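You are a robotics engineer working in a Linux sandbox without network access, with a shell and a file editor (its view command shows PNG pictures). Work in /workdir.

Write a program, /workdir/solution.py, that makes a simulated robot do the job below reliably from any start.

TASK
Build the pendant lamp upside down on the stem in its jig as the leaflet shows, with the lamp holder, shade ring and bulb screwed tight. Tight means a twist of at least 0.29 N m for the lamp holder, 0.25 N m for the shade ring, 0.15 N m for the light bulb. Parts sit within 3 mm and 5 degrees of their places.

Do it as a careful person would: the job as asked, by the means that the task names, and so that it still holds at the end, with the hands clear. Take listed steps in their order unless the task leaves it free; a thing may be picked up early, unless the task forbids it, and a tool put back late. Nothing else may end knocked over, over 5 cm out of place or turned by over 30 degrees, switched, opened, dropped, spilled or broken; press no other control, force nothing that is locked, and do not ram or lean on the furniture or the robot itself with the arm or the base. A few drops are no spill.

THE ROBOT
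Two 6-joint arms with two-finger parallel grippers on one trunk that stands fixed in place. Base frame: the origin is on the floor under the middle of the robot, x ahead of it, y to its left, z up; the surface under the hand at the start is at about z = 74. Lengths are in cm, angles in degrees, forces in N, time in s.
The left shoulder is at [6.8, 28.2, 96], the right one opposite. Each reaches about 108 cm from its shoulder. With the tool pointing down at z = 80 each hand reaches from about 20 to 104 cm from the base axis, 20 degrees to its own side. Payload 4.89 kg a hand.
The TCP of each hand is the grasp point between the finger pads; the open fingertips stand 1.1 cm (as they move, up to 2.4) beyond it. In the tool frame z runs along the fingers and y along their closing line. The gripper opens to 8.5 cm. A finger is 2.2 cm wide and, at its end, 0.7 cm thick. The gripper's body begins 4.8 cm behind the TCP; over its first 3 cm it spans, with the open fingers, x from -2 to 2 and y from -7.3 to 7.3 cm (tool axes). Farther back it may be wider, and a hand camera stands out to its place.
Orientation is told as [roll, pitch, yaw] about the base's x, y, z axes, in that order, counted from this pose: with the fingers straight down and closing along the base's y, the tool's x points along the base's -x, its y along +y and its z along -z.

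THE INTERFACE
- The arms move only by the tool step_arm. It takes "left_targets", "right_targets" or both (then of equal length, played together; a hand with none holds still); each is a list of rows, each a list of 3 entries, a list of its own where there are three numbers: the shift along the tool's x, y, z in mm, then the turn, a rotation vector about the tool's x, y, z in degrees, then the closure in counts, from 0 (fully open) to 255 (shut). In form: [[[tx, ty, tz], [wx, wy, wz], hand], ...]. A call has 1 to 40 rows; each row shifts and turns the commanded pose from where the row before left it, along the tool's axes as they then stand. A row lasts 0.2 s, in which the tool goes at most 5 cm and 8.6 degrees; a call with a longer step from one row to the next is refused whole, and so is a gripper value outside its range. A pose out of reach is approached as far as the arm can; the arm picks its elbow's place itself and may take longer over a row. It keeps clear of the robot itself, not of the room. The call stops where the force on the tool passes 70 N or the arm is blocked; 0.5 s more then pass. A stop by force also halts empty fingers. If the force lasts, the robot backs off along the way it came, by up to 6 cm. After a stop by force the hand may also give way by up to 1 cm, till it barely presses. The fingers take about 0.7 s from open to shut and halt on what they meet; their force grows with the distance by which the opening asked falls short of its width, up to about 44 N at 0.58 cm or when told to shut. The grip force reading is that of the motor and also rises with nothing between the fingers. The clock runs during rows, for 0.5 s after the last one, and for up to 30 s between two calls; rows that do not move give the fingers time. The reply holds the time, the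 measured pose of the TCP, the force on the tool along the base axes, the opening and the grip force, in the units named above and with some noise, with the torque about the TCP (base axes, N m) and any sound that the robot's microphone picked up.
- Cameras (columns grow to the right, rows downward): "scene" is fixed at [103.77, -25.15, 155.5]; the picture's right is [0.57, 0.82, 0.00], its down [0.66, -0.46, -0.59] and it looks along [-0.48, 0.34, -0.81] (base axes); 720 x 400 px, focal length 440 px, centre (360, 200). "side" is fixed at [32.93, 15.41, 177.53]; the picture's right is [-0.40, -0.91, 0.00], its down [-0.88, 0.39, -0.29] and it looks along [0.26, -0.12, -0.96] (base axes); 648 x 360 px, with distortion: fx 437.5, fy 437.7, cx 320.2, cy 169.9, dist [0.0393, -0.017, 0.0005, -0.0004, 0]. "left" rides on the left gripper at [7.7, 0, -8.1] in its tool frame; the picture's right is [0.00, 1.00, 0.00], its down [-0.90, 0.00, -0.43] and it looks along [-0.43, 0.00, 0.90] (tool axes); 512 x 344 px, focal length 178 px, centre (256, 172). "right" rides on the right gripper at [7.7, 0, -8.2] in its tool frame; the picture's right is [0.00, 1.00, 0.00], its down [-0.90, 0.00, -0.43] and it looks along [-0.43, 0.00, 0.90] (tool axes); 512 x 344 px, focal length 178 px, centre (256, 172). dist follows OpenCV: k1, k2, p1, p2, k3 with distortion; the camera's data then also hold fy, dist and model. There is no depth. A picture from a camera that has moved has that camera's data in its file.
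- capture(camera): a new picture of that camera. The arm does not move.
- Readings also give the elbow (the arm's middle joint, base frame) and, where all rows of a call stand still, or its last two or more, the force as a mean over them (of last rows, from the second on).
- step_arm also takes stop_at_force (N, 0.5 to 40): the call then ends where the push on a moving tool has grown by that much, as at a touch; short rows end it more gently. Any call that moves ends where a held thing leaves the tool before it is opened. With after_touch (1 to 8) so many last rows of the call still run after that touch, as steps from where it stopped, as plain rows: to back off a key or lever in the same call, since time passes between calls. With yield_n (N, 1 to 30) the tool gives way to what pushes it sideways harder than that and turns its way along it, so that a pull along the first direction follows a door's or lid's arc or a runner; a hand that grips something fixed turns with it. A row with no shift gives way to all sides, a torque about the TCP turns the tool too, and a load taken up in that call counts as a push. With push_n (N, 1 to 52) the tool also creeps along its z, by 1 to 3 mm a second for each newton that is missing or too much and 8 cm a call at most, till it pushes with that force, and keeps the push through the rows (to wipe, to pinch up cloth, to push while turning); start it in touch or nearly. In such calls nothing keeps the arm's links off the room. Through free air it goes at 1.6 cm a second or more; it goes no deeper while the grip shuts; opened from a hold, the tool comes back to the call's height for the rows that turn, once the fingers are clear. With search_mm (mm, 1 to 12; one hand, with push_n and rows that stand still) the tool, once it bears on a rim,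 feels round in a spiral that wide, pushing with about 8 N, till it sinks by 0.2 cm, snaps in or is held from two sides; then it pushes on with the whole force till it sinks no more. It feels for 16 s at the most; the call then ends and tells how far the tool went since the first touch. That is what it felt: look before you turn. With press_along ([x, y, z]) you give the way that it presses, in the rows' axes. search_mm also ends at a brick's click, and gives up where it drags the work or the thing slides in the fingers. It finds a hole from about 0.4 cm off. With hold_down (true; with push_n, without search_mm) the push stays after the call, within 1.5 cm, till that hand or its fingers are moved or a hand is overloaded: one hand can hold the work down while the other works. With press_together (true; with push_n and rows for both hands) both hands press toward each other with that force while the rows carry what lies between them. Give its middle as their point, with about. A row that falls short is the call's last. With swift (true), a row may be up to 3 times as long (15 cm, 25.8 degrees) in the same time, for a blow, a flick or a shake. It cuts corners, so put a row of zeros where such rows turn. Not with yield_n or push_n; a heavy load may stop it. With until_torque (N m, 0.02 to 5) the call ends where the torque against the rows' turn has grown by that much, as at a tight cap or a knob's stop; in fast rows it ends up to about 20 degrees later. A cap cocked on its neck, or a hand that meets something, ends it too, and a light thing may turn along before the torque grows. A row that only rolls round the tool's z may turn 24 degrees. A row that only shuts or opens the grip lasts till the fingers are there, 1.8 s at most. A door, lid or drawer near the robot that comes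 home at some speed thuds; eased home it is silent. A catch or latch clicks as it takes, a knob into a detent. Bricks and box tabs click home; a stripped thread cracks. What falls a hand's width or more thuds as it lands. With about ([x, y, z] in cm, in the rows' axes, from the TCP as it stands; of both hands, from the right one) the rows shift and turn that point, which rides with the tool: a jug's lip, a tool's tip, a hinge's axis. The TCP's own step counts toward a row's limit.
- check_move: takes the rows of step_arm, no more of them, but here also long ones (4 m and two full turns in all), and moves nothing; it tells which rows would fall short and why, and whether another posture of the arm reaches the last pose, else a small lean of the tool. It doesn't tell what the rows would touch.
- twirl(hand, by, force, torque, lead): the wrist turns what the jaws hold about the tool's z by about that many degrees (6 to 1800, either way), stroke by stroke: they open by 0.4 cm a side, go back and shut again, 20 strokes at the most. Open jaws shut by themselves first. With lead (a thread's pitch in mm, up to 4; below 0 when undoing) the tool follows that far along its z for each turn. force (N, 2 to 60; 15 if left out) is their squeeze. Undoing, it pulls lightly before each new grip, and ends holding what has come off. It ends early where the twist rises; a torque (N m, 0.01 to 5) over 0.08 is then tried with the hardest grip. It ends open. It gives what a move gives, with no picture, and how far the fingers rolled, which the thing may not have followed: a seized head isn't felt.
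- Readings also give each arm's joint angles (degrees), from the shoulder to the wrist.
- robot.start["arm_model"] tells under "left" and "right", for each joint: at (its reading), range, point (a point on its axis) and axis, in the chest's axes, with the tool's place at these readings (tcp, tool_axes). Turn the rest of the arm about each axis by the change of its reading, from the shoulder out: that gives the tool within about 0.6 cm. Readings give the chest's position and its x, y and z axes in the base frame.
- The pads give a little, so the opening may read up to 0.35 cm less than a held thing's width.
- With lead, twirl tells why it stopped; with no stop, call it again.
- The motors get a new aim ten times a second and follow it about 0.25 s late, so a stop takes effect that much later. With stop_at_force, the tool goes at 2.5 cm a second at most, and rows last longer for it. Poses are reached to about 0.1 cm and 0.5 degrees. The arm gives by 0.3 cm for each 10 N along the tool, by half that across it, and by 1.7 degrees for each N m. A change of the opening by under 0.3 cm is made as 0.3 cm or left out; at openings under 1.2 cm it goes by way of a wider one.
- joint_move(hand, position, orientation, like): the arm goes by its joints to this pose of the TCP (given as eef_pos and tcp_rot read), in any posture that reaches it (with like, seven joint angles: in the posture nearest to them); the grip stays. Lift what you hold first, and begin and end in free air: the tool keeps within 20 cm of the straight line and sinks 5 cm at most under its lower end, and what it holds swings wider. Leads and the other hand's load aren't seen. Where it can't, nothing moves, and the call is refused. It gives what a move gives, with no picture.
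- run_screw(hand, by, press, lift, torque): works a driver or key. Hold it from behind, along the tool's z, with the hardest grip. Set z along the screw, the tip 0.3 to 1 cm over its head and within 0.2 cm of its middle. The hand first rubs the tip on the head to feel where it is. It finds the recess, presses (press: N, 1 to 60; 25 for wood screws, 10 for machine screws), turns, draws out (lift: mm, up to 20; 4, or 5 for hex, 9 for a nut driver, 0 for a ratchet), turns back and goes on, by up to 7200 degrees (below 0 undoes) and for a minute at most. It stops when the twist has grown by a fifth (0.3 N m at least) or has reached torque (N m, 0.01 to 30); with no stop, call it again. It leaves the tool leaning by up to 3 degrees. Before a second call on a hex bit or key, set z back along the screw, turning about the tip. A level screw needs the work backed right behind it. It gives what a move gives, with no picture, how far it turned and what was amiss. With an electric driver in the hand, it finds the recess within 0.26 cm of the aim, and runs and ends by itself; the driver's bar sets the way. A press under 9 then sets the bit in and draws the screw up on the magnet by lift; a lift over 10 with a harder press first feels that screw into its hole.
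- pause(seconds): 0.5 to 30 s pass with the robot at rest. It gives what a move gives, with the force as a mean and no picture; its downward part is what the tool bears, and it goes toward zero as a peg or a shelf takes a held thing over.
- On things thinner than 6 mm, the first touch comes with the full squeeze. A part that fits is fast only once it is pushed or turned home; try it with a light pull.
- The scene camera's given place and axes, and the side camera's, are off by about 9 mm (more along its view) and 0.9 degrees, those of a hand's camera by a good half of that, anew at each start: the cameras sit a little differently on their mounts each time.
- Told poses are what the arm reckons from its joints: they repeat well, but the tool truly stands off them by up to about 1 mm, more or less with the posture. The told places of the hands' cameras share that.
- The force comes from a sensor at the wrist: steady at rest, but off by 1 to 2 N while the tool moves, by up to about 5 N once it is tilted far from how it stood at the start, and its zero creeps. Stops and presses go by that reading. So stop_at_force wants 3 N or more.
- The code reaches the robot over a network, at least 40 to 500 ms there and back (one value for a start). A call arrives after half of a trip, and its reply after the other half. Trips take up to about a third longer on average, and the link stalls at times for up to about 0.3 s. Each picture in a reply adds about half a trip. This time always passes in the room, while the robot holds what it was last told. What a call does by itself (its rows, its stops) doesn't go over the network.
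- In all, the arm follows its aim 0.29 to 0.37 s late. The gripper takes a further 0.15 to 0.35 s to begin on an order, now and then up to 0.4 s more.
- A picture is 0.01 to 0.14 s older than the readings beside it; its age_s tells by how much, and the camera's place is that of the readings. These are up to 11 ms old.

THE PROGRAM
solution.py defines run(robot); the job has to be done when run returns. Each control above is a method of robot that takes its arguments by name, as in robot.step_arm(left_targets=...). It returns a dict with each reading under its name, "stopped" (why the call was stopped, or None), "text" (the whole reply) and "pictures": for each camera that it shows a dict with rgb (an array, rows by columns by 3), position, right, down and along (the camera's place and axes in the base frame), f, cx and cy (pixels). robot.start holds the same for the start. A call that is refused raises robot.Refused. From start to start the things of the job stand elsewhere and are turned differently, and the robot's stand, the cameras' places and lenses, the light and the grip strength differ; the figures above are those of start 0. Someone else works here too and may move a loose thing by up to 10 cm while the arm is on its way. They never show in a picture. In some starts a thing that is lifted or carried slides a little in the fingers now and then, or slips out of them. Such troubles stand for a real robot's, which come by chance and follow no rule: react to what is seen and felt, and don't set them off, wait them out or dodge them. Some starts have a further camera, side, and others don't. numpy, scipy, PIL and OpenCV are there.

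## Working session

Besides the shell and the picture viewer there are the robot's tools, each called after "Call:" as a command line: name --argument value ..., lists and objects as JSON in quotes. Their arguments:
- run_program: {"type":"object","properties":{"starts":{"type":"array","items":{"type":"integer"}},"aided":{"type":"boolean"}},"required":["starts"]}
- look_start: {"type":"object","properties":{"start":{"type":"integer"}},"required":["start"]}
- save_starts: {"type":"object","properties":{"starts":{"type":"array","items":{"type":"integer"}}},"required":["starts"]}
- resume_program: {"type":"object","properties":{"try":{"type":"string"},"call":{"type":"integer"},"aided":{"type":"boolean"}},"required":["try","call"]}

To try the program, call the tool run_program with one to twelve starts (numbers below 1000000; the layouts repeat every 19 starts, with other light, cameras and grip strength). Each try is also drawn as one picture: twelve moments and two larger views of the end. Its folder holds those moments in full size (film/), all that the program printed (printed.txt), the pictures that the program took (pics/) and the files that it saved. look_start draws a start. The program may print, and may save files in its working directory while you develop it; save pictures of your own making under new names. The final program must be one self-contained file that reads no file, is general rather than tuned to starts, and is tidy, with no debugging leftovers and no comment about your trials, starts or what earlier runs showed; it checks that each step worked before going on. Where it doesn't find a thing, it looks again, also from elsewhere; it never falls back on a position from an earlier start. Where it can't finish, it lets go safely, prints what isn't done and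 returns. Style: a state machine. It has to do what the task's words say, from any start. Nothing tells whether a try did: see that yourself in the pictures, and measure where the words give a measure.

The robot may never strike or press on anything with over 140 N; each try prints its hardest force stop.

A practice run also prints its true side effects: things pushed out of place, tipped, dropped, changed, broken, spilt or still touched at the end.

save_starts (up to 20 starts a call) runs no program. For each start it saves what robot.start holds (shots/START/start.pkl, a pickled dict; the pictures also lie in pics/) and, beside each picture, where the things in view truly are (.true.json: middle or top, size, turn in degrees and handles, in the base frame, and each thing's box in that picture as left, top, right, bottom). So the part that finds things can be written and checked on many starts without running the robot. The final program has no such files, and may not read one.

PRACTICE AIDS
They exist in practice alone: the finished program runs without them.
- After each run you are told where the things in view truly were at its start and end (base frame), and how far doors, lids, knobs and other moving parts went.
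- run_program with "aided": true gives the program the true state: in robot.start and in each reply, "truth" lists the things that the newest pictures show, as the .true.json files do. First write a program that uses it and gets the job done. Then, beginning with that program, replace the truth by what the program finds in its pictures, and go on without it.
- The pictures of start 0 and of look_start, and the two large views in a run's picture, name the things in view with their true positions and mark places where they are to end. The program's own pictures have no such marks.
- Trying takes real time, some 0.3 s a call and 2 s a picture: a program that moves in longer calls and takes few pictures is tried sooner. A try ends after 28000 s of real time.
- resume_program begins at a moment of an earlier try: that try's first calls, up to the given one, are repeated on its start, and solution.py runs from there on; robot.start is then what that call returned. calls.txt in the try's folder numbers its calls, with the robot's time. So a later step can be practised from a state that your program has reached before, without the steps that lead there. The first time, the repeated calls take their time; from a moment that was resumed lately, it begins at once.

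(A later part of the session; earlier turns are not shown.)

Call:
run_program --starts '[39,42]' --aided true

```text
start 39: the program ran to its end; ended at 1798 s after 957 calls; force stops 0; side effects: none; picture: runs/019_start39/film.png
truly, at the start (base frame, cm): brass spacer middle [71.9, -10.5, 74.9], turned 73.0 degrees; brass cup middle [74.8, 3.3, 75.0], turned -166.0 degrees; fibre washer middle [47.4, -16.8, 74.2], turned -80.0 degrees; fibre washer middle [45.0, -32.2, 74.2], turned -90.0 degrees; glass shade middle [66.3, 29.8, 75.8], turned -8.0 degrees; lamp holder middle [49.7, 5.1, 77.0], turned -96.0 degrees; shade ring middle [70.1, -25.3, 74.7], turned 131.0 degrees; light bulb middle [60.8, -39.8, 75.9], turned 54.0 degrees; safety goggles middle [97.1, -53.9, 77.7], turned -65.0 degrees; pendant leaflet middle [90.9, 3.6, 87.3], turned -93.0 degrees
truly, at the end (base frame, cm): brass spacer middle [62.0, -4.9, 79.5], turned 66.0 degrees; brass cup middle [62.0, -5.0, 81.4], turned -168.0 degrees; fibre washer middle [62.0, -4.9, 83.3], turned -89.0 degrees; fibre washer middle [62.0, -5.0, 84.0], turned -102.0 degrees; glass shade middle [61.9, -5.0, 85.3], turned -12.0 degrees; lamp holder middle [62.0, -5.0, 83.7], turned 22.0 degrees; shade ring middle [62.0, -5.0, 84.9], turned -121.0 degrees; light bulb middle [66.5, -45.7, 75.9], turned -93.0 degrees
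PICK: the fingers did not close on the cup
INSPECT: the bulb is not where it was put
STAND: there is no room to put the bulb in its place
STAND: there is no room to put the bulb in its place
STAND: there is no room to put the bulb in its place
PICK: the bulb is no longer where it was
PICK: the bulb is no longer where it was
PICK: the bulb is no longer where it was
PICK: the bulb is no longer where it was
PICK: the bulb is no longer where it was
PICK: the bulb is no longer where it was
PICK: the bulb is no longer where it was
PICK: the bulb is no longer where it was
PICK: the bulb is no longer where it was
PICK: the bulb is no longer where it was
PICK: the bulb is no longer where it was
PICK: the bulb is no longer where it was
Not built in: bulb

start 42: the program ran to its end; ended at 1121 s after 513 calls; force stops 2, the hardest at 70 N; side effects: none; picture: runs/019_start42/film.png
truly, at the start (base frame, cm): brass spacer middle [60.5, 39.5, 74.9], turned 101.0 degrees; brass cup middle [48.2, 2.8, 75.0], turned -19.0 degrees; fibre washer middle [60.8, -18.6, 74.2], turned -102.0 degrees; fibre washer middle [53.5, -29.7, 74.9], turned -94.0 degrees; glass shade middle [63.9, 21.8, 75.8], turned 59.0 degrees; lamp holder middle [46.3, 21.7, 77.0], turned 22.0 degrees; shade ring middle [45.0, -9.2, 74.7], turned 44.0 degrees; light bulb middle [70.2, -38.9, 75.9], turned 29.0 degrees; pendant leaflet middle [91.9, 13.2, 87.3], turned -92.0 degrees
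truly, at the end (base frame, cm): brass spacer middle [62.0, -0.1, 79.5], turned 101.0 degrees; brass cup middle [62.0, 0.0, 81.4], turned -19.0 degrees; fibre washer middle [62.1, 0.1, 83.3], turned -110.0 degrees; fibre washer middle [61.9, 0.0, 84.0], turned -96.0 degrees; glass shade middle [62.1, -0.2, 85.3], turned 46.0 degrees; lamp holder middle [62.0, 0.0, 83.7], turned 144.0 degrees; shade ring middle [62.0, 0.0, 84.9], turned 154.0 degrees; light bulb middle [62.0, 0.0, 88.6], turned 138.0 degrees
MOUNT: the right hand was stopped in row 7 (right hand): the force on the tool passed its 
PUT_DOWN: the right hand was stopped in row 5 (right hand): the force on the tool passed i
PUT_DOWN: the washer has slipped out of the fingers
STAND: there is no room to put the bulb in its place
MOUNT: the shade has slipped out of the fingers
The lamp is built.
```

```bash
cd /workdir && wc -l src/*.py && cat src/a_geometry.py src/b_shapes.py
```

```text
  235 src/a_geometry.py
   88 src/b_shapes.py
  316 src/c_vision.py
  161 src/d_hand.py
  179 src/e_plan.py
  485 src/f_job.py
 1464 total
"""Builds the pendant lamp upside down on the stem in its jig.

Lengths are in cm, angles in degrees, forces in N and torques in N m.
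"""
import itertools
import math
from dataclasses import dataclass
from enum import Enum, auto
from functools import lru_cache

import cv2
import numpy as np
from scipy.ndimage import gaussian_filter, maximum_filter1d
from scipy.spatial.transform import Rotation

# ------------------------------------------------------------------ geometry

X, Y, Z = np.eye(3)


def norm(v):
    return np.linalg.norm(v, axis=-1)


def unit(v):
    return v / np.maximum(norm(v), 1e-9)[..., None]


def turn(vector):
    """The rotation matrix of a rotation vector."""
    return Rotation.from_rotvec(vector, degrees=True).as_matrix()


def turn_vector(R):
    return Rotation.from_matrix(R).as_rotvec(degrees=True)


def angle(a, b):
    return math.degrees(math.atan2(norm(np.cross(a, b)), a @ b))


def swing(a, b):
    """The shortest rotation that takes the direction a to b."""
    return turn(unit(np.cross(a, b)) * angle(a, b))


def grid(*axes):
    return np.stack(np.meshgrid(*axes, indexing='ij'), -1).reshape(-1, len(axes))


class Pose:
    """A frame: its origin p and, as the columns of R, its axes."""

    def __init__(self, p=(0, 0, 0), R=np.eye(3)):
        self.p, self.R = np.array(p, float), R

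    def __call__(self, points):
        return np.asarray(points) @ self.R.T + self.p

    def __matmul__(self, other):
        return Pose(self(other.p), self.R @ other.R)

    def local(self, points):
        return (points - self.p) @ self.R

    def inverse(self):
        return Pose(-self.p @ self.R, self.R.T)

    def shifted(self, by):
        return Pose(self.p + by, self.R)

    def backed(self, distance):
        return self.shifted(-distance * self.axis)

    def at_height(self, z):
        return Pose((*self.p[:2], z), self.R)

    def turned(self, R, about):
        return Pose(about + R @ (self.p - about), R @ self.R)

    def near(self, other, distance, degrees):
        return norm(self.p - other.p) < distance and np.sum(self.R * other.R) > 1 + 2 * math.cos(math.radians(degrees))

    @property
    def axis(self):
        return self.R[:, 2]


class Lathe:
    """A solid of revolution about z; its section (r, z) runs anticlockwise."""

    def __init__(self, *section):
        self.start = np.array(section, float)
        self.run = np.roll(self.start, -1, 0) - self.start
        self.before = np.roll(self.run, 1, 0)
        self.sharp = (unit(self.run) * unit(self.before)).sum(1) < 0.87

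    def hit(self, eye, rays):
        """How far each ray from eye goes before it meets the solid."""
        (r, z), (dr, dz) = self.start.T, self.run.T
        rise = np.where(abs(rays[:, 2:]) < 1e-6, 1e-6, rays[:, 2:])
        t0, dt = (z - eye[2]) / rise, dz / rise
        flat, out = (rays[:, :2] ** 2).sum(1)[:, None], (rays[:, :2] @ eye[:2])[:, None]
        a = flat * dt ** 2 - dr ** 2
        b = (out + flat * t0) * dt - r * dr
        c = eye[:2] @ eye[:2] + (2 * out + flat * t0) * t0 - r ** 2
        with np.errstate(invalid='ignore', divide='ignore'):
            s = (-b + np.sqrt(b * b - a * c) * np.array([1, -1])[:, None, None]) / a
            t = t0 + s * dt
        return np.where((s >= 0) & (s <= 1) & (t > 0), t, np.inf).min((0, 2))

    def edges(self, eye, spacing):
        """Points and tangents of the creases and of the limb as seen from eye."""
        bearing, away, rows = math.atan2(eye[1], eye[0]), math.hypot(*eye[:2]), []
        for (r, z), (dr, dz), before, sharp in zip(self.start, self.run, self.before, self.sharp):
            round_it = np.linspace(0, 2 * np.pi, max(12, int(2 * np.pi * r / spacing)), endpoint=False)
            this, last = (up * (away * np.cos(round_it) - r) - out * (eye[2] - z) for out, up in ((dr, dz), before))
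            rows += [(r, z, bearing + a, 0, 0, 1) for a in round_it[(sharp | (this * last < 0)) & (r > 0)]]
            slack = dz * r - dr * (z - eye[2])
            if dz > 0 and abs(slack) < dz * away:
                count = max(1, int(math.hypot(dr, dz) / spacing))
                for side, s in itertools.product((1, -1), (np.arange(count) + 0.5) / count):
                    rows.append((r + s * dr, z + s * dz, bearing + side * math.acos(slack / dz / away), dr, dz, 0))
        r, z, a, dr, dz, da = np.array(rows).reshape(-1, 6).T
        cos, sin = np.cos(a), np.sin(a)
        return np.c_[r * cos, r * sin, z], np.c_[dr * cos - da * sin, dr * sin + da * cos, dz]

    def distance(self, points):
        """Signed distance from the surface."""
        q = np.c_[norm(points[:, :2]), points[:, 2]][:, None] - self.start
        s = np.clip((q * self.run).sum(2) / (self.run ** 2).sum(1), 0, 1)
        gap = norm(q - s[..., None] * self.run).min(1)
        dr, dz = self.run.T
        crossed = ((q[..., 1] < 0) != (q[..., 1] < dz)) & ((q[..., 0] * dz < q[..., 1] * dr) == (dz > 0))
        return np.where(crossed.sum(1) % 2, -gap, gap)

    def skin(self, spacing):
        """Points spread over the surface."""
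        rings = []
        for start, run in zip(self.start, self.run):
            for s in np.arange(0, 1, 1 / math.ceil(norm(run) / spacing)):
                r, z = start + s * run
                a = np.linspace(0, 2 * np.pi, math.ceil(2 * np.pi * r / spacing) + 1, endpoint=False)
                rings.append(np.c_[r * np.cos(a), r * np.sin(a), np.full(len(a), z)])
        return np.concatenate(rings)


class Box:
    """A block, given by its spans along x, y and z."""

    def __init__(self, *spans):
        self.low, self.high = np.sort(np.array(spans, float), 1).T

    def hit(self, eye, rays):
        rays = np.where(abs(rays) < 1e-9, 1e-9, rays)
        a, b = (self.low - eye) / rays, (self.high - eye) / rays
        near, far = np.minimum(a, b).max(1), np.maximum(a, b).min(1)
        return np.where((near <= far) & (near > 0), near, np.inf)

    def edges(self, eye, spacing):
        size, shares, tangents = self.high - self.low, [], []
        for axis, corner in itertools.product(range(3), itertools.product((0, 1), repeat=2)):
            count = max(1, int(size[axis] / spacing))
            shares += [np.insert(np.array(corner, float), axis, (i + 1) / (count + 1)) for i in range(count)]
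            tangents += [np.eye(3)[axis]] * count
        return self.low + np.array(shares) * size, np.array(tangents)

    def distance(self, points):
        q = np.maximum(self.low - points, points - self.high)
        return norm(np.maximum(q, 0)) + np.minimum(q.max(1), 0)

    def skin(self, spacing):
        points = grid(*(np.linspace(a, b, math.ceil((b - a) / spacing) + 1) for a, b in zip(self.low, self.high)))
        return points[self.distance(points) > -1e-6]


class Shape:
    """Solids that are fixed to each other."""

    def __init__(self, name, colour, *solids):
        self.name, self.colour, self.solids = name, colour, solids
        self.skin = np.concatenate([solid.skin(0.8) for solid in solids])
        self.middle = (self.skin.min(0) + self.skin.max(0)) / 2
        self.reach = norm(self.skin - self.middle).max()
        self.radius, self.height = norm(self.skin[:, :2]).max(), self.skin[:, 2].max()


@dataclass(eq=False)
class Body:
    """A shape in a place; match tells how well the pictures bear that place out (0 to 1)."""
    shape: Shape
    pose: Pose
    match: float = 1.0

    @property
    def middle(self):
        return self.pose(self.shape.middle)

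    @property
    def skin(self):
        return self.pose(self.shape.skin)

    def hit(self, eye, rays):
        depth = np.full(len(rays), np.inf)
        near = norm(np.cross(rays, self.middle - eye)) < self.shape.reach + 0.1
        if near.any():
            eye, rays = self.pose.local(eye), rays[near] @ self.pose.R
            depth[near] = np.min([solid.hit(eye, rays) for solid in self.shape.solids], 0)
        return depth

    def distance(self, points, enough=3.0):
        """The signed distance of each point from the body, as far as it is under enough."""
        gaps = np.full(len(points), enough)
        near = norm(points - self.middle) < self.shape.reach + enough
        if near.any():
            points = self.pose.local(points[near])
            gaps[near] = np.min([gaps[near]] + [solid.distance(points) for solid in self.shape.solids], 0)
        return gaps

    @property
    def tilt(self):
        return angle(self.pose.axis, Z)

    def flipped(self):
        return Body(self.shape, self.pose.turned(turn(self.pose.R[:, 0] * 180), self.middle), self.match)

    def overlaps(self, other):
        twin = self.shape is other.shape and norm(self.middle - other.middle) < 0.6
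        return twin or np.mean(other.distance(self.skin) < -0.2) > 0.15


def lay(shape, R, spot):
    """The shape, turned by R, resting on the level of the spot with its middle over it."""
    return Body(shape, Pose(spot - R @ shape.middle * [1, 1, 0] - (shape.skin @ R[2]).min() * Z, R))

# -------------------------------------------------------------------- things

GLOBE_RADIUS, GLOBE_Z = 2.26, 5.52
SPACER = Shape('spacer', 'brass', Lathe(
    (0.5, 0), (0.95, 0), (1.12, 0.35), (1.18, 0.9), (1.12, 1.45), (0.95, 1.8), (0.5, 1.8)))
CUP = Shape('cup', 'brass', Lathe(
    (0.52, 0), (2.52, 0), (2.87, 0.33), (2.87, 2), (2.72, 2), (2.72, 0.5), (2.5, 0.25), (0.52, 0.22)))
HOLDER = Shape('lamp holder', 'black', Lathe(
    (0, 0), (1.56, 0), (1.56, 1.2), (2.1, 1.3), (2.1, 2), (2.59, 2), (2.59, 2.3), (1.93, 2.3), (1.93, 6),
    (1.35, 6), (1.35, 3.5), (0, 3.5)))
WASHER = Shape('washer', 'red', Lathe((2, 0.06), (2.4, 0), (2.75, 0.06), (2.75, 0.34), (2.4, 0.4), (2, 0.34)))
SHADE = Shape('shade', 'green', Lathe(
    (2.06, 0), (4, 0), (6.3, 0.5), (7.5, 1.3), (7.85, 2.3), (8.17, 3.6), (7.88, 3.6), (7.5, 2.4), (7.05, 1.5),
    (6.1, 0.8), (4, 0.3), (2.06, 0.3)))
RING = Shape('shade ring', 'black', Lathe((2, 0), (2.73, 0), (2.73, 0.15), (2.43, 0.15), (2.43, 1.5), (2, 1.5)))
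BULB = Shape('bulb', 'white', Lathe(
    (0, 0), (0.77, 0), (1.28, 0.5), (1.31, 2.46), (1.35, 2.46), (1.47, 3), (1.66, 3.7),
    *((GLOBE_RADIUS * math.cos(a), GLOBE_Z + GLOBE_RADIUS * math.sin(a)) for a in np.radians(range(-30, 90, 15))),
    (0, GLOBE_Z + GLOBE_RADIUS)))
JIG = Shape('jig', 'wood', Box((-5, 5), (-7.5, 7.5), (0, 1.15)),
            Box((-2.96, 2.96), (0.32, 3.86), (1.15, 3.7)), Box((-2.96, 2.96), (-0.32, -3.86), (1.15, 3.7)),
            Lathe((0, 3.9), (0.98, 3.9), (0.98, 4.6), (0.47, 4.6), (0.47, 7.55), (0, 7.55)))
STAND = Shape('bulb stand', 'wood', Box((-2.78, 2.78), (-2.78, 2.78), (0, 1.75)))
RAILS = Shape('rails', 'wood', Box((1.04, 1.79), (-8.5, 8.5), (0, 0.8)), Box((-1.04, -1.79), (-8.5, 8.5), (0, 0.8)))

BULB_IN_STAND = 0.45            # the height of its foot
REVERSIBLE = (SPACER, WASHER)   # the same either way up

# The tilts at which a part lies still on the table.
RESTS = {SPACER: (0, 90), CUP: (0, 90, 180), HOLDER: (0, 100, 180), WASHER: (0,), SHADE: (0,), RING: (0, 102, 180),
         BULB: (79.7,)}
# Let go on its edge at this tilt, a cup or a ring tips on to its foot.
ON_EDGE = {CUP: (70,), RING: (65,)}


@dataclass(frozen=True)
class Grip:
    """A place for the pads: across a part or, where a radius is given, on both sides of its wall."""
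    width: float
    height: float       # over the part's foot
    depth: float        # how far the fingertips reach past that place where there is room
    radius: float = 0
    lean: float = 0     # of the wall, outward


# A part is built in with the first of its grips.
GRIPS = {SPACER: (Grip(2.37, 0.9, 0.6),),
         CUP: (Grip(5.76, 1.2, 0.7),),
         HOLDER: (Grip(3.8, 5, 1.2), Grip(5.15, 2.15, 0.9)),
         WASHER: (Grip(5.47, 0.2, 0.15), Grip(1.0, 0.2, 0.15, 2.23)),
         SHADE: (Grip(0.45, 2.8, 0.6, 7.89, 10),),
         RING: (Grip(4.75, 0.95, 0.5), Grip(5.35, 0.08, 0.7), Grip(0.7, 1.1, 0.6, 2.06)),
         BULB: (Grip(4.48, GLOBE_Z, 1.15), Grip(2.6, 1.5, 0.8))}


@dataclass(frozen=True)
class Step:
    """A line of the leaflet. The heights are those of the part's foot over the table."""
    shape: Shape
    entry: float        # where it meets the stem or the holder
    lands: float        # how far it slides on by itself
    seat: float         # where it ends
    pitch: float = 0    # of its thread
    torque: float = 0   # from which it counts as tight


STEPS = (Step(SPACER, 7.55, 4.6, 4.6), Step(CUP, 7.55, 6.4, 6.4), Step(HOLDER, 7.55, 7.2, 6.7, 0.1, 0.29),
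         Step(WASHER, 12.7, 9.05, 9.05), Step(SHADE, 12.7, 9.45, 9.45), Step(WASHER, 12.7, 9.78, 9.78),
         Step(RING, 12.7, 11.2, 10.18, 0.25, 0.25), Step(BULB, 12.7, 11.85, 10.72, 0.36, 0.15))


def fingertip(gap):
    """How far the fingertips stand beyond the TCP at this opening."""
    return math.sqrt(5.715 ** 2 - (gap / 2 - 0.5) ** 2) - 3.248


@lru_cache(maxsize=None)
def gripper(gap):
    """The hand with its camera at this opening, in the tool frame."""
    tip, pad = fingertip(gap), gap / 2
    solids = [Lathe((0, -20), (4.5, -20), (4.5, -14), (3.8, -13), (3.8, -8), (2.5, -6.3), (0, -6.3)),
              Box((4, 10.5), (-2.6, 2.6), (-12.5, -8.9))]
    for side in (1, -1):
        solids += [Box((-1.1, 1.1), (side * pad, side * (pad + 0.75)), (tip - 3.8, tip)),
                   Box((-1.4, 1.4), (side * (pad + 0.3), side * (pad + 1.6)), (tip - 4.2, tip - 2.4)),
                   Box((-2, 2), (side * pad, side * (pad + 3.1)), (tip - 6, tip - 3.9)),
                   Box((-2, 2), (side * 1.0, side * (pad * 0.6 + 4.6)), (-9.5, tip - 6))]
    return Shape('gripper', 'black', *solids)
```

```bash
cd /workdir && cat src/c_vision.py src/d_hand.py
```

```text
# -------------------------------------------------------------------- vision

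MOUNT = Pose((7.66, 0, -8.1), Rotation.from_euler('zyx', [90, -25.5, 0], degrees=True).as_matrix())
WORK_AREA = ((38, 86), (-60, 60))
TILE, CELL = 6.0, 0.7
FAIR_MATCH, GOOD_MATCH = 0.36, 0.42

# How far a body may lie off a guess along x, y and z, and how far turned about them.
LOOSE = (1, 1, 1, 20, 20, 20)
FREE = (0.5, 0.5, 0.5, 8, 8, 8)
NEARLY_FLAT = (0.5, 0.5, 0.15, 5, 5, 8)
FLAT = (0.5, 0.5, 0.02, 0.1, 0.1, 8)
TIGHT = (0.1, 0.1, 0.1, 1, 1, 1)
STILL = np.zeros((1, 3))


def ramp(value, zero, one):
    return np.clip((value - zero) / (one - zero), 0, 1)


def sample(image, uv):
    if not uv.size:
        return np.zeros(uv.shape[:2] + image.shape[2:])
    return cv2.remap(image, uv.astype(np.float32), None, cv2.INTER_LINEAR, borderMode=cv2.BORDER_REPLICATE)


class View:
    """A picture of a hand's camera, with the pose of the tool that carried it."""

    def __init__(self, picture, hand):
        self.hand, self.gap, self.f = hand, hand.gap, picture['f']
        self.centre = np.array([picture['cx'], picture['cy']]) - 0.5
        axes = Rotation.from_matrix(np.column_stack([picture[k] for k in ('right', 'down', 'along')])).as_matrix()
        self.tool = Pose(hand.measured.p, axes @ MOUNT.R.T)
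        self.fingers = Body(gripper(round(hand.gap, 1)), self.tool)
        self.rgb = picture['rgb'].astype(np.float32)
        self.size = np.array(self.rgb.shape[1::-1])
        self.like, self.slopes = self.colours(), self.gradients()

    @property
    def camera(self):
        return self.tool @ self.hand.mount

    def pixels(self, points, camera=None):
        q = (camera or self.camera).local(points)
        return q[..., :2] / np.maximum(q[..., 2:], 0.1) * self.f + self.centre

    def shows(self, points):
        uv = self.pixels(points)
        return ((uv > 4) & (uv < self.size - 5)).all(-1)

    def rays(self, uv):
        return unit(np.c_[(uv - self.centre) / self.f, np.ones(len(uv))] @ self.camera.R.T)

    def on_plane(self, uv, z):
        rays, eye = self.rays(uv), self.camera.p
        return eye + rays * ((z - eye[2]) / np.minimum(rays[:, 2:], -0.05))

    def trace(self, uv, bodies, colour):
        """How far off the nearest of the bodies is at each pixel (0 on the hand), and whether it has this colour."""
        eye, rays = self.camera.p, self.rays(uv)
        depths = np.array([np.where(self.fingers.hit(eye, rays) < np.inf, 0, np.inf)]
                          + [body.hit(eye, rays) for body in bodies])
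        return depths.min(0), np.array([False] + [body.shape.colour == colour for body in bodies])[depths.argmin(0)]

    def gradients(self):
        """The edge near each pixel: the cosine and sine of twice its angle, times its strength (0 to 1)."""
        log = np.log(cv2.GaussianBlur(self.rgb, (0, 0), 0.7) + 40)
        du, dv = (cv2.Sobel(log, cv2.CV_32F, *order) / 8 for order in ((1, 0), (0, 1)))
        edge = cv2.GaussianBlur(np.dstack([(du * du - dv * dv).sum(2), (2 * du * dv).sum(2)]), (0, 0), 0.7)
        return edge / (norm(edge)[..., None] + 0.03 ** 2)

    def colours(self):
        """For each material, how much each pixel looks like it (0 to 1), judged against the table."""
        log = np.log(cv2.GaussianBlur(self.rgb, (0, 0), 0.6) + 6)
        tone = np.dstack([log[..., 1], log[..., 0] - log[..., 1], log[..., 1] - log[..., 2]])
        uv = grid(np.arange(0, self.size[0], 4), np.arange(0, self.size[1] * 3 // 5, 4))
        spots = self.on_plane(uv, 74)
        some = tone[uv[:, 1], uv[:, 0]][(spots[:, 0] > 41) & (spots[:, 0] < 85) & (abs(spots[:, 1]) < 55)]
        some = some[some[:, 0] > np.median(some[:, 0]) - 0.1]
        votes = (abs(some[::20, None, 1:] - some[:, 1:]).max(2) < 0.03)
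        table = np.median(some[votes[votes.sum(1).argmax()]], 0)
        tone -= table
        bare = ((abs(tone[..., 1:]).max(2) < 0.05) & (tone[..., 0] > -0.4)).astype(np.float32)
        small = cv2.resize(np.dstack([tone * bare[..., None], bare]), None, fx=0.125, fy=0.125, interpolation=cv2.INTER_AREA)
        small = cv2.GaussianBlur(small, (0, 0), 2.5)
        tone -= cv2.resize(small[..., :3] / (small[..., 3:] + 0.01), tuple(self.size))
        light, red, yellow = np.moveaxis(tone, 2, 0)
        return {'wood': ramp(red + yellow, 0.08, 0.22) * ramp(red, 0.4, 0.3),
                'brass': ramp(yellow - 1.5 * red, 0.03, 0.15) * ramp(yellow, 0.06, 0.18) * ramp(red, -0.06, 0),
                'red': ramp(red, 0.2, 0.45),
                'green': ramp(red, -0.03, -0.15) * ramp(light, -1.6, -1.1),
                'black': ramp(light, -0.3, -1.1) * ramp(yellow, 0.16, 0.06) * ramp(abs(red), 0.25, 0.13),
                'white': ramp(red + yellow - 0.35 * ramp(light, 0, 1), -0.03, -0.1) * ramp(red, -0.16, -0.1) * ramp(light, -1.3, -0.8),
                'table': ramp(abs(red) + abs(yellow), 0.1, 0.05) * ramp(light, -0.6, -0.3)}


@dataclass
class Outline:
    """The edges of a body that a view shows; rim marks those that border on the background."""
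    points: np.ndarray
    uv: np.ndarray
    normals: np.ndarray
    rim: np.ndarray


def outline(view, body, others):
    eye = view.camera.p
    spacing = max(0.2, 3 * norm(body.middle - eye) / view.f, body.shape.reach / 20)
    points, tangents = map(np.concatenate, zip(*(s.edges(body.pose.local(eye), spacing) for s in body.shape.solids)))
    uv = view.pixels(body.pose(points))
    normals = unit(view.pixels(body.pose(points + 0.01 * tangents)) - uv)[:, ::-1] * [1, -1]
    away = norm(body.pose(points) - eye)
    shown = view.shows(body.pose(points)) & (body.hit(eye, view.rays(uv)) > away - 0.1)
    points, uv, normals, away = points[shown], uv[shown], normals[shown], away[shown]
    ahead, behind = (np.isfinite(body.hit(eye, view.rays(uv + s * normals))) for s in (0.7, -0.7))
    normals[ahead] *= -1
    depth, alike = view.trace(np.r_[uv + 2.5 * normals, uv - 2.5 * normals], others, body.shape.colour)
    free, rim = depth.reshape(2, -1).min(0) > away - 0.4, (ahead != behind) & ~alike.reshape(2, -1).any(0)
    return Outline(points[free], uv[free], normals[free], rim[free])


def find_edges(view, line, colour, reach):
    """Where the picture has an edge within reach (pixels) of each outline point, and how sure it is."""
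    steps = np.arange(-reach - 2, reach + 2.01, 0.25)
    uv = line.uv[:, None] + steps[:, None] * line.normals[:, None]
    along = line.normals[:, None, ::-1] * [1, -1]
    rgb = sum(sample(view.rgb, uv + s * along) for s in (-1, 0, 1)) / 3
    like = sample(view.like[colour], uv)
    slope, steps = norm(rgb[:, 11:-5] - rgb[:, 5:-11]), steps[8:-8]
    rim, close = line.rim[:, None], reach < 4
    cue = np.maximum(rim * ramp(like[:, :-16] - like[:, 16:], 0.05, 0.6), close * np.where(rim, 0.4, 1))
    peak = (slope >= np.roll(slope, 1, 1)) & (slope > np.roll(slope, -1, 1))
    peak[:, [0, -1]] = False
    worth = peak * cue * np.sqrt(slope) * np.exp(-(steps / reach) ** 2)
    rows, best = np.arange(len(uv)), worth.argmax(1).clip(1, len(steps) - 2)
    a, b, c = (slope[rows, best + i] for i in (-1, 0, 1))
    offset = steps[best] + 0.125 * np.clip((a - c) / np.minimum(a - 2 * b + c, -1e-6), -2, 2)
    return line.uv + offset[:, None] * line.normals, (peak * cue)[rows, best] * ramp(b, 6, 30)


def fit(views, shape, place, spread, others, reaches, adjust=lambda x: None):
    """The parameters x at which place(x) lays the shape's edges on those in the views.

    spread is how far each is expected to lie from zero; adjust(x) may move the cameras too.
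    """
    spread = np.array(spread, float)
    x = np.zeros(len(spread))
    for reach in reaches:
        adjust(x)
        lines = [outline(view, Body(shape, place(x)), others) for view in views]
        found = [find_edges(view, line, shape.colour, reach) for view, line in zip(views, lines)]
        sure = np.concatenate([s for _, s in found])

        def misses(x):
            adjust(x)
            pose = place(x)
            return np.concatenate([((view.pixels(pose(line.points)) - uv) * line.normals).sum(1)
                                   for view, line, (uv, _) in zip(views, lines, found)])

        miss = misses(x)
        slopes = np.stack([(misses(x + step) - miss) / 1e-3 for step in np.eye(len(x)) * 1e-3], 1)
        step = np.zeros(len(x))
        for scale in (1, 0.5, 0.3, 0.25):
            weight = sure / (1 + ((miss + slopes @ step) / (scale * reach)) ** 2) / max(1, reach / 2) ** 2
            step = -np.linalg.solve(slopes.T * weight @ slopes + np.diag(spread ** -2),
                                    slopes.T * weight @ miss + x / spread ** 2)
        x = x + step
    miss = misses(x)
    return x, float(np.mean(ramp(sure, 0.1, 0.5) * ramp(abs(miss), 1.2, 0.6))) if len(miss) else 0.0


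def contrast(views, body, others, shifts=STILL):
    """How well the body's rim, moved by each of the shifts, parts its colour from the background."""
    total, count = np.zeros(len(shifts)), 0
    for view in views:
        line = outline(view, body, others)
        uv = view.pixels(body.pose(line.points[line.rim]) + shifts[:, None])
        step = line.normals[line.rim] * max(1.3, 0.22 * view.f / norm(body.middle - view.camera.p))
        like = view.like[body.shape.colour]
        total += (sample(like, uv - step) - sample(like, uv + step)).sum(1)
        count += line.rim.sum()
    return total / (count + 8)


def evidence(views, body, others, shifts=STILL):
    """How much of the views' edges, of whatever colour, the body explains when moved by each of the shifts."""
    total = np.zeros(len(shifts))
    for view in views:
        line = outline(view, body, others)
        u, v = line.normals.T
        edges = sample(view.slopes, view.pixels(body.pose(line.points) + shifts[:, None]))
        total += edges[..., 0] @ (u * u - v * v) + edges[..., 1] @ (2 * u * v) - 0.3 * len(u)
    return total


def best(bodies, count=None):
    return sorted(bodies, key=lambda body: -body.match)[:count]


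def best_shift(views, body, others, shifts, measure=contrast):
    worth = measure(views, body, others, shifts)
    return Body(body.shape, body.pose.shifted(shifts[worth.argmax()]), worth.max())


def settle(views, body, others, spread=FREE, axes=np.eye(3), about=None, reaches=(4, 3, 2, 1.5, 1.5)):
    """The body where the views show it, starting from a place that is about right.

    spread tells how far it may lie off that place along the axes, and how far turned about them.
    """
    def place(x):
        return body.pose.turned(turn(axes @ x[3:]), body.middle if about is None else about).shifted(axes @ x[:3])

    x, match = fit(views, body.shape, place, spread, others, reaches)
    found = Body(body.shape, place(x))
    found.match = math.sqrt(match * max(0, contrast(views, found, others)[0]))
    return found


def rested(views, body, others, table):
    """The body's place made surer, if it lies as it would on the bare table."""
    rest = min(RESTS[body.shape], key=lambda tilt: abs(tilt - body.tilt))
    gap = body.skin[:, 2].min() - table
    if abs(body.tilt - rest) < 10 and gap < 0.4:
        R = turn(unit(np.cross(Z, body.pose.axis)) * (rest - body.tilt)) @ body.pose.R
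        flat = settle(views, lay(body.shape, R, np.r_[body.middle[:2], table]), others, FLAT)
        if flat.match > body.match - 0.12:
            return flat
    return Body(body.shape, body.pose.shifted(max(0, -gap) * Z), body.match)


def borne_out(views, body, others):
    """Whether the views show the body where it is thought to be."""
    found = settle(views, body, others, TIGHT)
    return found.match > FAIR_MATCH and norm(found.middle - body.middle) < 0.4


def in_fingers(view, held, others):
    """Where the view shows a held body, which may have slid or turned between the pads."""
    axes, pads = view.tool.R, view.tool(Z * (fingertip(view.gap) - 0.8))
    across = np.arange(-0.9, 0.91, 0.15)
    shifts, sideways = grid(across, [0], across) @ axes.T, np.cross(axes[:, 1], held.pose.axis)
    turns = [turn(a * axes[:, 1] + b * sideways) for a in (0, -6, 6, -12, 12, -20, 20)
             for b in ((0, -6, 6) if held.shape is BULB else (0,))]
    guesses = [best_shift([view], Body(held.shape, held.pose.turned(R, pads)), others, shifts, evidence) for R in turns]
    spread = {SHADE: (0.3, 0.2, 0.3, 3, 5, 3), BULB: (0.3, 0.03, 0.3, 5, 5, 5)}.get(held.shape, (0.3, 0.03, 0.3, 0.5, 5, 0.5))
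    fits = [settle([view], guess, others, spread, axes, pads, (3, 2, 1.5, 1.5)) for guess in [held, *best(guesses, 4)]]

    def worth(body):
        slide = math.hypot(norm(body.pose(held.pose.local(pads)) - pads) / 0.5, angle(body.pose.axis, held.pose.axis) / 10)
        return max(0, evidence([view], body, others)[0]) * (1.05 if body is held else 1 - 0.07 * slide)

    return max([held, *fits], key=worth)


def coloured_tiles(views, shape, table):
    """The middles of those tiles of the table round which the views show the shape's colour."""
    spots = grid(*(np.arange(low + TILE / 2, high, TILE) for low, high in WORK_AREA), [table])
    half = TILE / 2 + 0.7 * shape.reach
    patches = spots[:, None] + grid(*[np.arange(-half, half, 0.3)] * 2, [shape.height / 3])
    areas = [(sample(view.like[shape.colour], view.pixels(patches)) * view.shows(patches)).sum(1) * 0.3 ** 2
             for view in views]
    return spots[np.max(areas, 0) > 0.35 * shape.reach ** 2]


def find_on_table(views, shape, attitudes, others, table, heights=(0,), spread=FREE):
    """The shape where it best fits the views, lying in one of the attitudes; None if it fits nowhere."""
    across = np.arange(-TILE / 2, TILE / 2 + 0.01, 0.3)
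    shifts, guesses, tried = grid(across, across, heights), [], []
    for spot, R in itertools.product(coloured_tiles(views, shape, table), attitudes):
        guesses.append(best_shift(views, lay(shape, R, spot), others, shifts))
    for guess in best(guesses):
        if len(tried) == 4 or guess.match < 0.15:
            break
        twin = any(norm(guess.middle - b.middle) < 1.5 and angle(guess.pose.axis, b.pose.axis) < 50 for b in tried)
        if not twin and not any(guess.overlaps(other) for other in others):
            tried.append(settle(views, guess, others, spread))
    return next((body for body in best(tried) if body.match > FAIR_MATCH), None)


def stray_colour(views, shape, others, table):
    """Places on or over the table where the views agree on the shape's colour and no known body accounts for it."""
    axes = [np.arange(low, high, CELL) for low, high in (*WORK_AREA, (table + 0.3, table + 16))]
    cells = grid(*axes)
    votes = np.zeros(len(cells))
    for view in views:
        pixels = grid(np.arange(view.size[1]), np.arange(view.size[0]))[:, ::-1]
        depth, alike = (a.reshape(view.size[::-1]) for a in view.trace(pixels, others, shape.colour))
        depth[cv2.dilate((alike | (depth == 0)).astype(np.uint8), np.ones((5, 5))) > 0] = 0
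        u, v = view.pixels(cells).round().clip(0, view.size - 1).astype(int).T
        shown = view.shows(cells) & (norm(cells - view.camera.p) < depth[v, u])
        votes += shown * (cv2.GaussianBlur(view.like[shape.colour], (0, 0), 1)[v, u] - 0.5)
    votes = np.maximum(votes - 0.5, 0) ** 2
    mass = gaussian_filter(votes.reshape([len(a) for a in axes]), 0.5 * shape.reach / CELL, mode='constant').ravel()
    spots = []
    while len(spots) < 6 and mass.max() > 1e-3:
        away = norm(cells - cells[mass.argmax()])
        near = away < 1.3 * shape.reach + 0.5
        spots.append(np.average(cells[near], 0, votes[near] + 1e-6))
        mass[away < 2 * shape.reach + 1] = 0
    return spots


def find_near(views, shape, spot, others, guesses=()):
    """The shape, turned in any way, about a spot that close views show; None if it is not there."""
    across = np.linspace(-1, 1, 13) * (1.2 + 0.45 * shape.reach)
    shifts = grid(across, across, across)
    turns = [turn(Z * bearing) @ turn(Y * tilt) for tilt in range(0, 91 if shape in REVERSIBLE else 181, 18)
             for bearing in np.linspace(0, 360, 1 + int(14 * math.sin(math.radians(tilt))), endpoint=False)]
    rough = [best_shift(views, Body(shape, Pose(spot - R @ shape.middle, R)), others, shifts) for R in turns]
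    fits = [settle(views, best_shift(views, guess, others, shifts / 5), others, LOOSE, reaches=(6, 5, 4, 3, 2, 1.5, 1.5))
            for guess in best(rough, 10)]
    fits += [settle(views, guess, others) for guess in [*guesses, *(body.flipped() for body in best(fits, 3))]]
    fits = [body for body in fits if body.match > GOOD_MATCH and not any(body.overlaps(other) for other in others)]
    return max(fits, key=lambda body: evidence(views, body, others)[0], default=None)

# --------------------------------------------------------------------- hands

DOWN = np.diag([-1.0, 1.0, -1.0])
WIDE = 8.5
MAX_YAW = 120
PLAYS = (2.2, 1.3, 0.8)  # by how much the fingers may open wider than a part, the roomiest first
HOUSING = 6 * np.unique(unit(Box(*[(-2.4, 2.4)] * 3).skin(0.8)), axis=0)  # of a joint of the wrist


class Trouble(Exception):
    """A step did not go as it should."""


def attitude(yaw, lean=(0, 0, 0)):
    """The tool pointing down, turned about the vertical by yaw and then leant over."""
    return turn(lean) @ turn(Z * yaw) @ DOWN


def looking_at(spot, yaw, pitch, away):
    """The pose of the tool from which its camera sees a spot in the middle of the picture."""
    R = attitude(yaw, turn(Z * yaw) @ Y * pitch)
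    return Pose(spot - R @ MOUNT(away * Z), R)


def yaw_of(pose):
    flat = swing(pose.axis, -Z) @ pose.R @ DOWN
    return math.degrees(math.atan2(flat[1, 0], flat[0, 0]))


def between(a, b, pace, spin=8.0):
    """Even steps from a to b that never take the wrist past the ends of its roll."""
    start, end = (np.r_[pose.p, yaw_of(pose), turn_vector(swing(-Z, pose.axis))] for pose in (a, b))
    way = end - start
    count = math.ceil(max(norm(way[:3]) / pace, (abs(way[3]) + norm(way[4:])) / spin, 1))
    return [Pose(q[:3], attitude(q[3], q[4:])) for q in np.linspace(start, end, count + 1)[1:]]


def through(poses, pace, spin=8.0):
    return [pose for a, b in itertools.pairwise(poses) for pose in between(a, b, pace, spin)]


class Hand:
    """An arm with its gripper and camera."""

    def __init__(self, robot, side):
        self.robot, self.side = robot, side
        self.sign = 1 if side == 'left' else -1
        self.mount = MOUNT  # the camera in the tool frame
        self.jig = None     # the jig's pose as this arm reckons it
        self.load = None    # a held body in the tool frame
        self.lost = None    # where a load has slipped out
        self.read(robot.start)
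        self.aim, self.opening = self.measured, self.gap

    def read(self, reply):
        rotation = Rotation.from_euler('xyz', reply[self.side + '_tcp_rot'], degrees=True)
        self.measured = Pose(reply[self.side + '_eef_pos'], rotation.as_matrix() @ DOWN)
        self.gap = reply[self.side + '_finger_gap']
        self.torque = reply[self.side + '_ft_torque'][2]

    @property
    def held(self):
        """The load in the base frame."""
        return Body(self.load.shape, self.measured @ self.load.pose)

    def hull(self, tool, gap):
        """Points on the gripper and on the wrist, with the tool at this pose."""
        last = tool(-24.2 * Z)
        across = unit(np.cross(Z, last - (6.8, 28.2 * self.sign, 0)))
        middle = last + 10 * unit(np.cross(across, tool.axis))
        joints = np.array([last, (last + middle) / 2, *(middle + s * self.sign * across for s in (0, 6.3, 12.7))])
        return np.concatenate([tool(gripper(round(min(gap, WIDE), 1)).skin), *(joints[:, None] + HOUSING)])

    def rows(self, poses):
        closure = int(np.clip(round(255 * (1 - self.opening / WIDE)), 0, 255))
        steps = [a.inverse() @ b for a, b in itertools.pairwise([self.aim, *poses])]
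        return {self.side + '_targets': [[(10 * step.p).round(4).tolist(), turn_vector(step.R).round(4).tolist(), closure]
                                         for step in steps]}

    def reaches(self, *poses):
        reply = self.robot.check_move(**self.rows(through([self.aim, *poses], 25, 60)))
        return 'fall short' not in reply['text']

    def play(self, poses, **options):
        """Runs through the poses, one a row; returns why it was stopped, or an empty text."""
        for first in range(0, len(poses), 40):
            part = poses[first:first + 40]
            reply = self.robot.step_arm(**self.rows(part), **options)
            self.read(reply)
            stopped = reply['stopped'] or ''
            self.aim = self.measured if stopped or 'push_n' in options else part[-1]
            if self.load and ('left the tool' in stopped or self.gap < self.opening + 0.1):
                name, self.lost, self.load = self.load.shape.name, self.held.middle, None
                raise Trouble(f'the {name} has slipped out of the fingers')
            if stopped:
                return stopped
        return ''

    def press(self, poses, force, **options):
        """Runs through the poses while pushing straight down."""
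        return self.play(poses, push_n=force, press_along=(-self.aim.R[2]).tolist(), **options)

    def go(self, *poses, pace=4.0):
        """Moves through free air and makes up for what the arm ends off the last pose."""
        goal = poses[-1]
        for _ in range(3):
            stopped = self.play(through([self.aim, *poses], pace) + [goal])
            if stopped:
                raise Trouble(f'the {self.side} hand was {stopped}')
            if self.measured.near(goal, 0.17, 0.9):
                return
            self.aim, poses = self.measured, [goal]
        if not self.measured.near(goal, 0.5, 4):
            raise Trouble(f'the {self.side} hand does not get where it should')

    def feel(self, goal, force, pace):
        """Moves toward the goal; True if it touches something on the way."""
        stopped = self.play(between(self.aim, goal, pace), stop_at_force=force)
        if stopped and 'as much as was asked' not in stopped:
            raise Trouble(f'the {self.side} hand was {stopped}')
        return bool(stopped)

    def grip(self, opening):
        self.opening = min(opening, WIDE)
        self.play([self.aim])

    def take(self, tool, hold):
        """Shuts the fingers, gently on the bulb, for a hold that was planned with the tool at this pose."""
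        shape, opening = hold.load.shape, self.opening
        self.grip(hold.width - 0.45 if shape is BULB else 0)
        if not -0.33 < self.gap - hold.width < 0.3 or self.gap < self.opening + 0.15:
            self.grip(opening)
            raise Trouble(f'the fingers did not close on the {shape.name}')
        miss = self.measured.inverse() @ tool
        self.load = Body(shape, Pose(miss.p * (1, 0, 1), miss.R) @ hold.load.pose)

    def release(self):
        """Opens the fingers a little; returns what they held."""
        body, self.load = self.held, None
        self.grip(self.gap + PLAYS[1])
        self.aim = self.measured
        return body

    def look(self):
        return View(self.robot.capture(camera=self.side)['pictures'][self.side], self)


def calibrate_camera(hand, views, jig):
    """Sets how the camera sits on the hand from views all round the jig; returns the pose of the jig."""
    def adjust(x):
        hand.mount = MOUNT @ Pose(x[4:7], turn(x[7:]))

    def place(x):
        return Pose(jig.pose.p + x[:3], turn(Z * x[3]) @ jig.pose.R)

    x, match = fit(views, JIG, place, (2, 2, 1, 5, 0.7, 0.7, 0.7, 1, 1, 1), [], (18, 12, 8, 5, 3, 2, 1.5, 1.5), adjust)
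    if match < 0.6:
        hand.mount = MOUNT
        raise Trouble(f'the {hand.side} camera does not make out the jig')
    return place(x)
```

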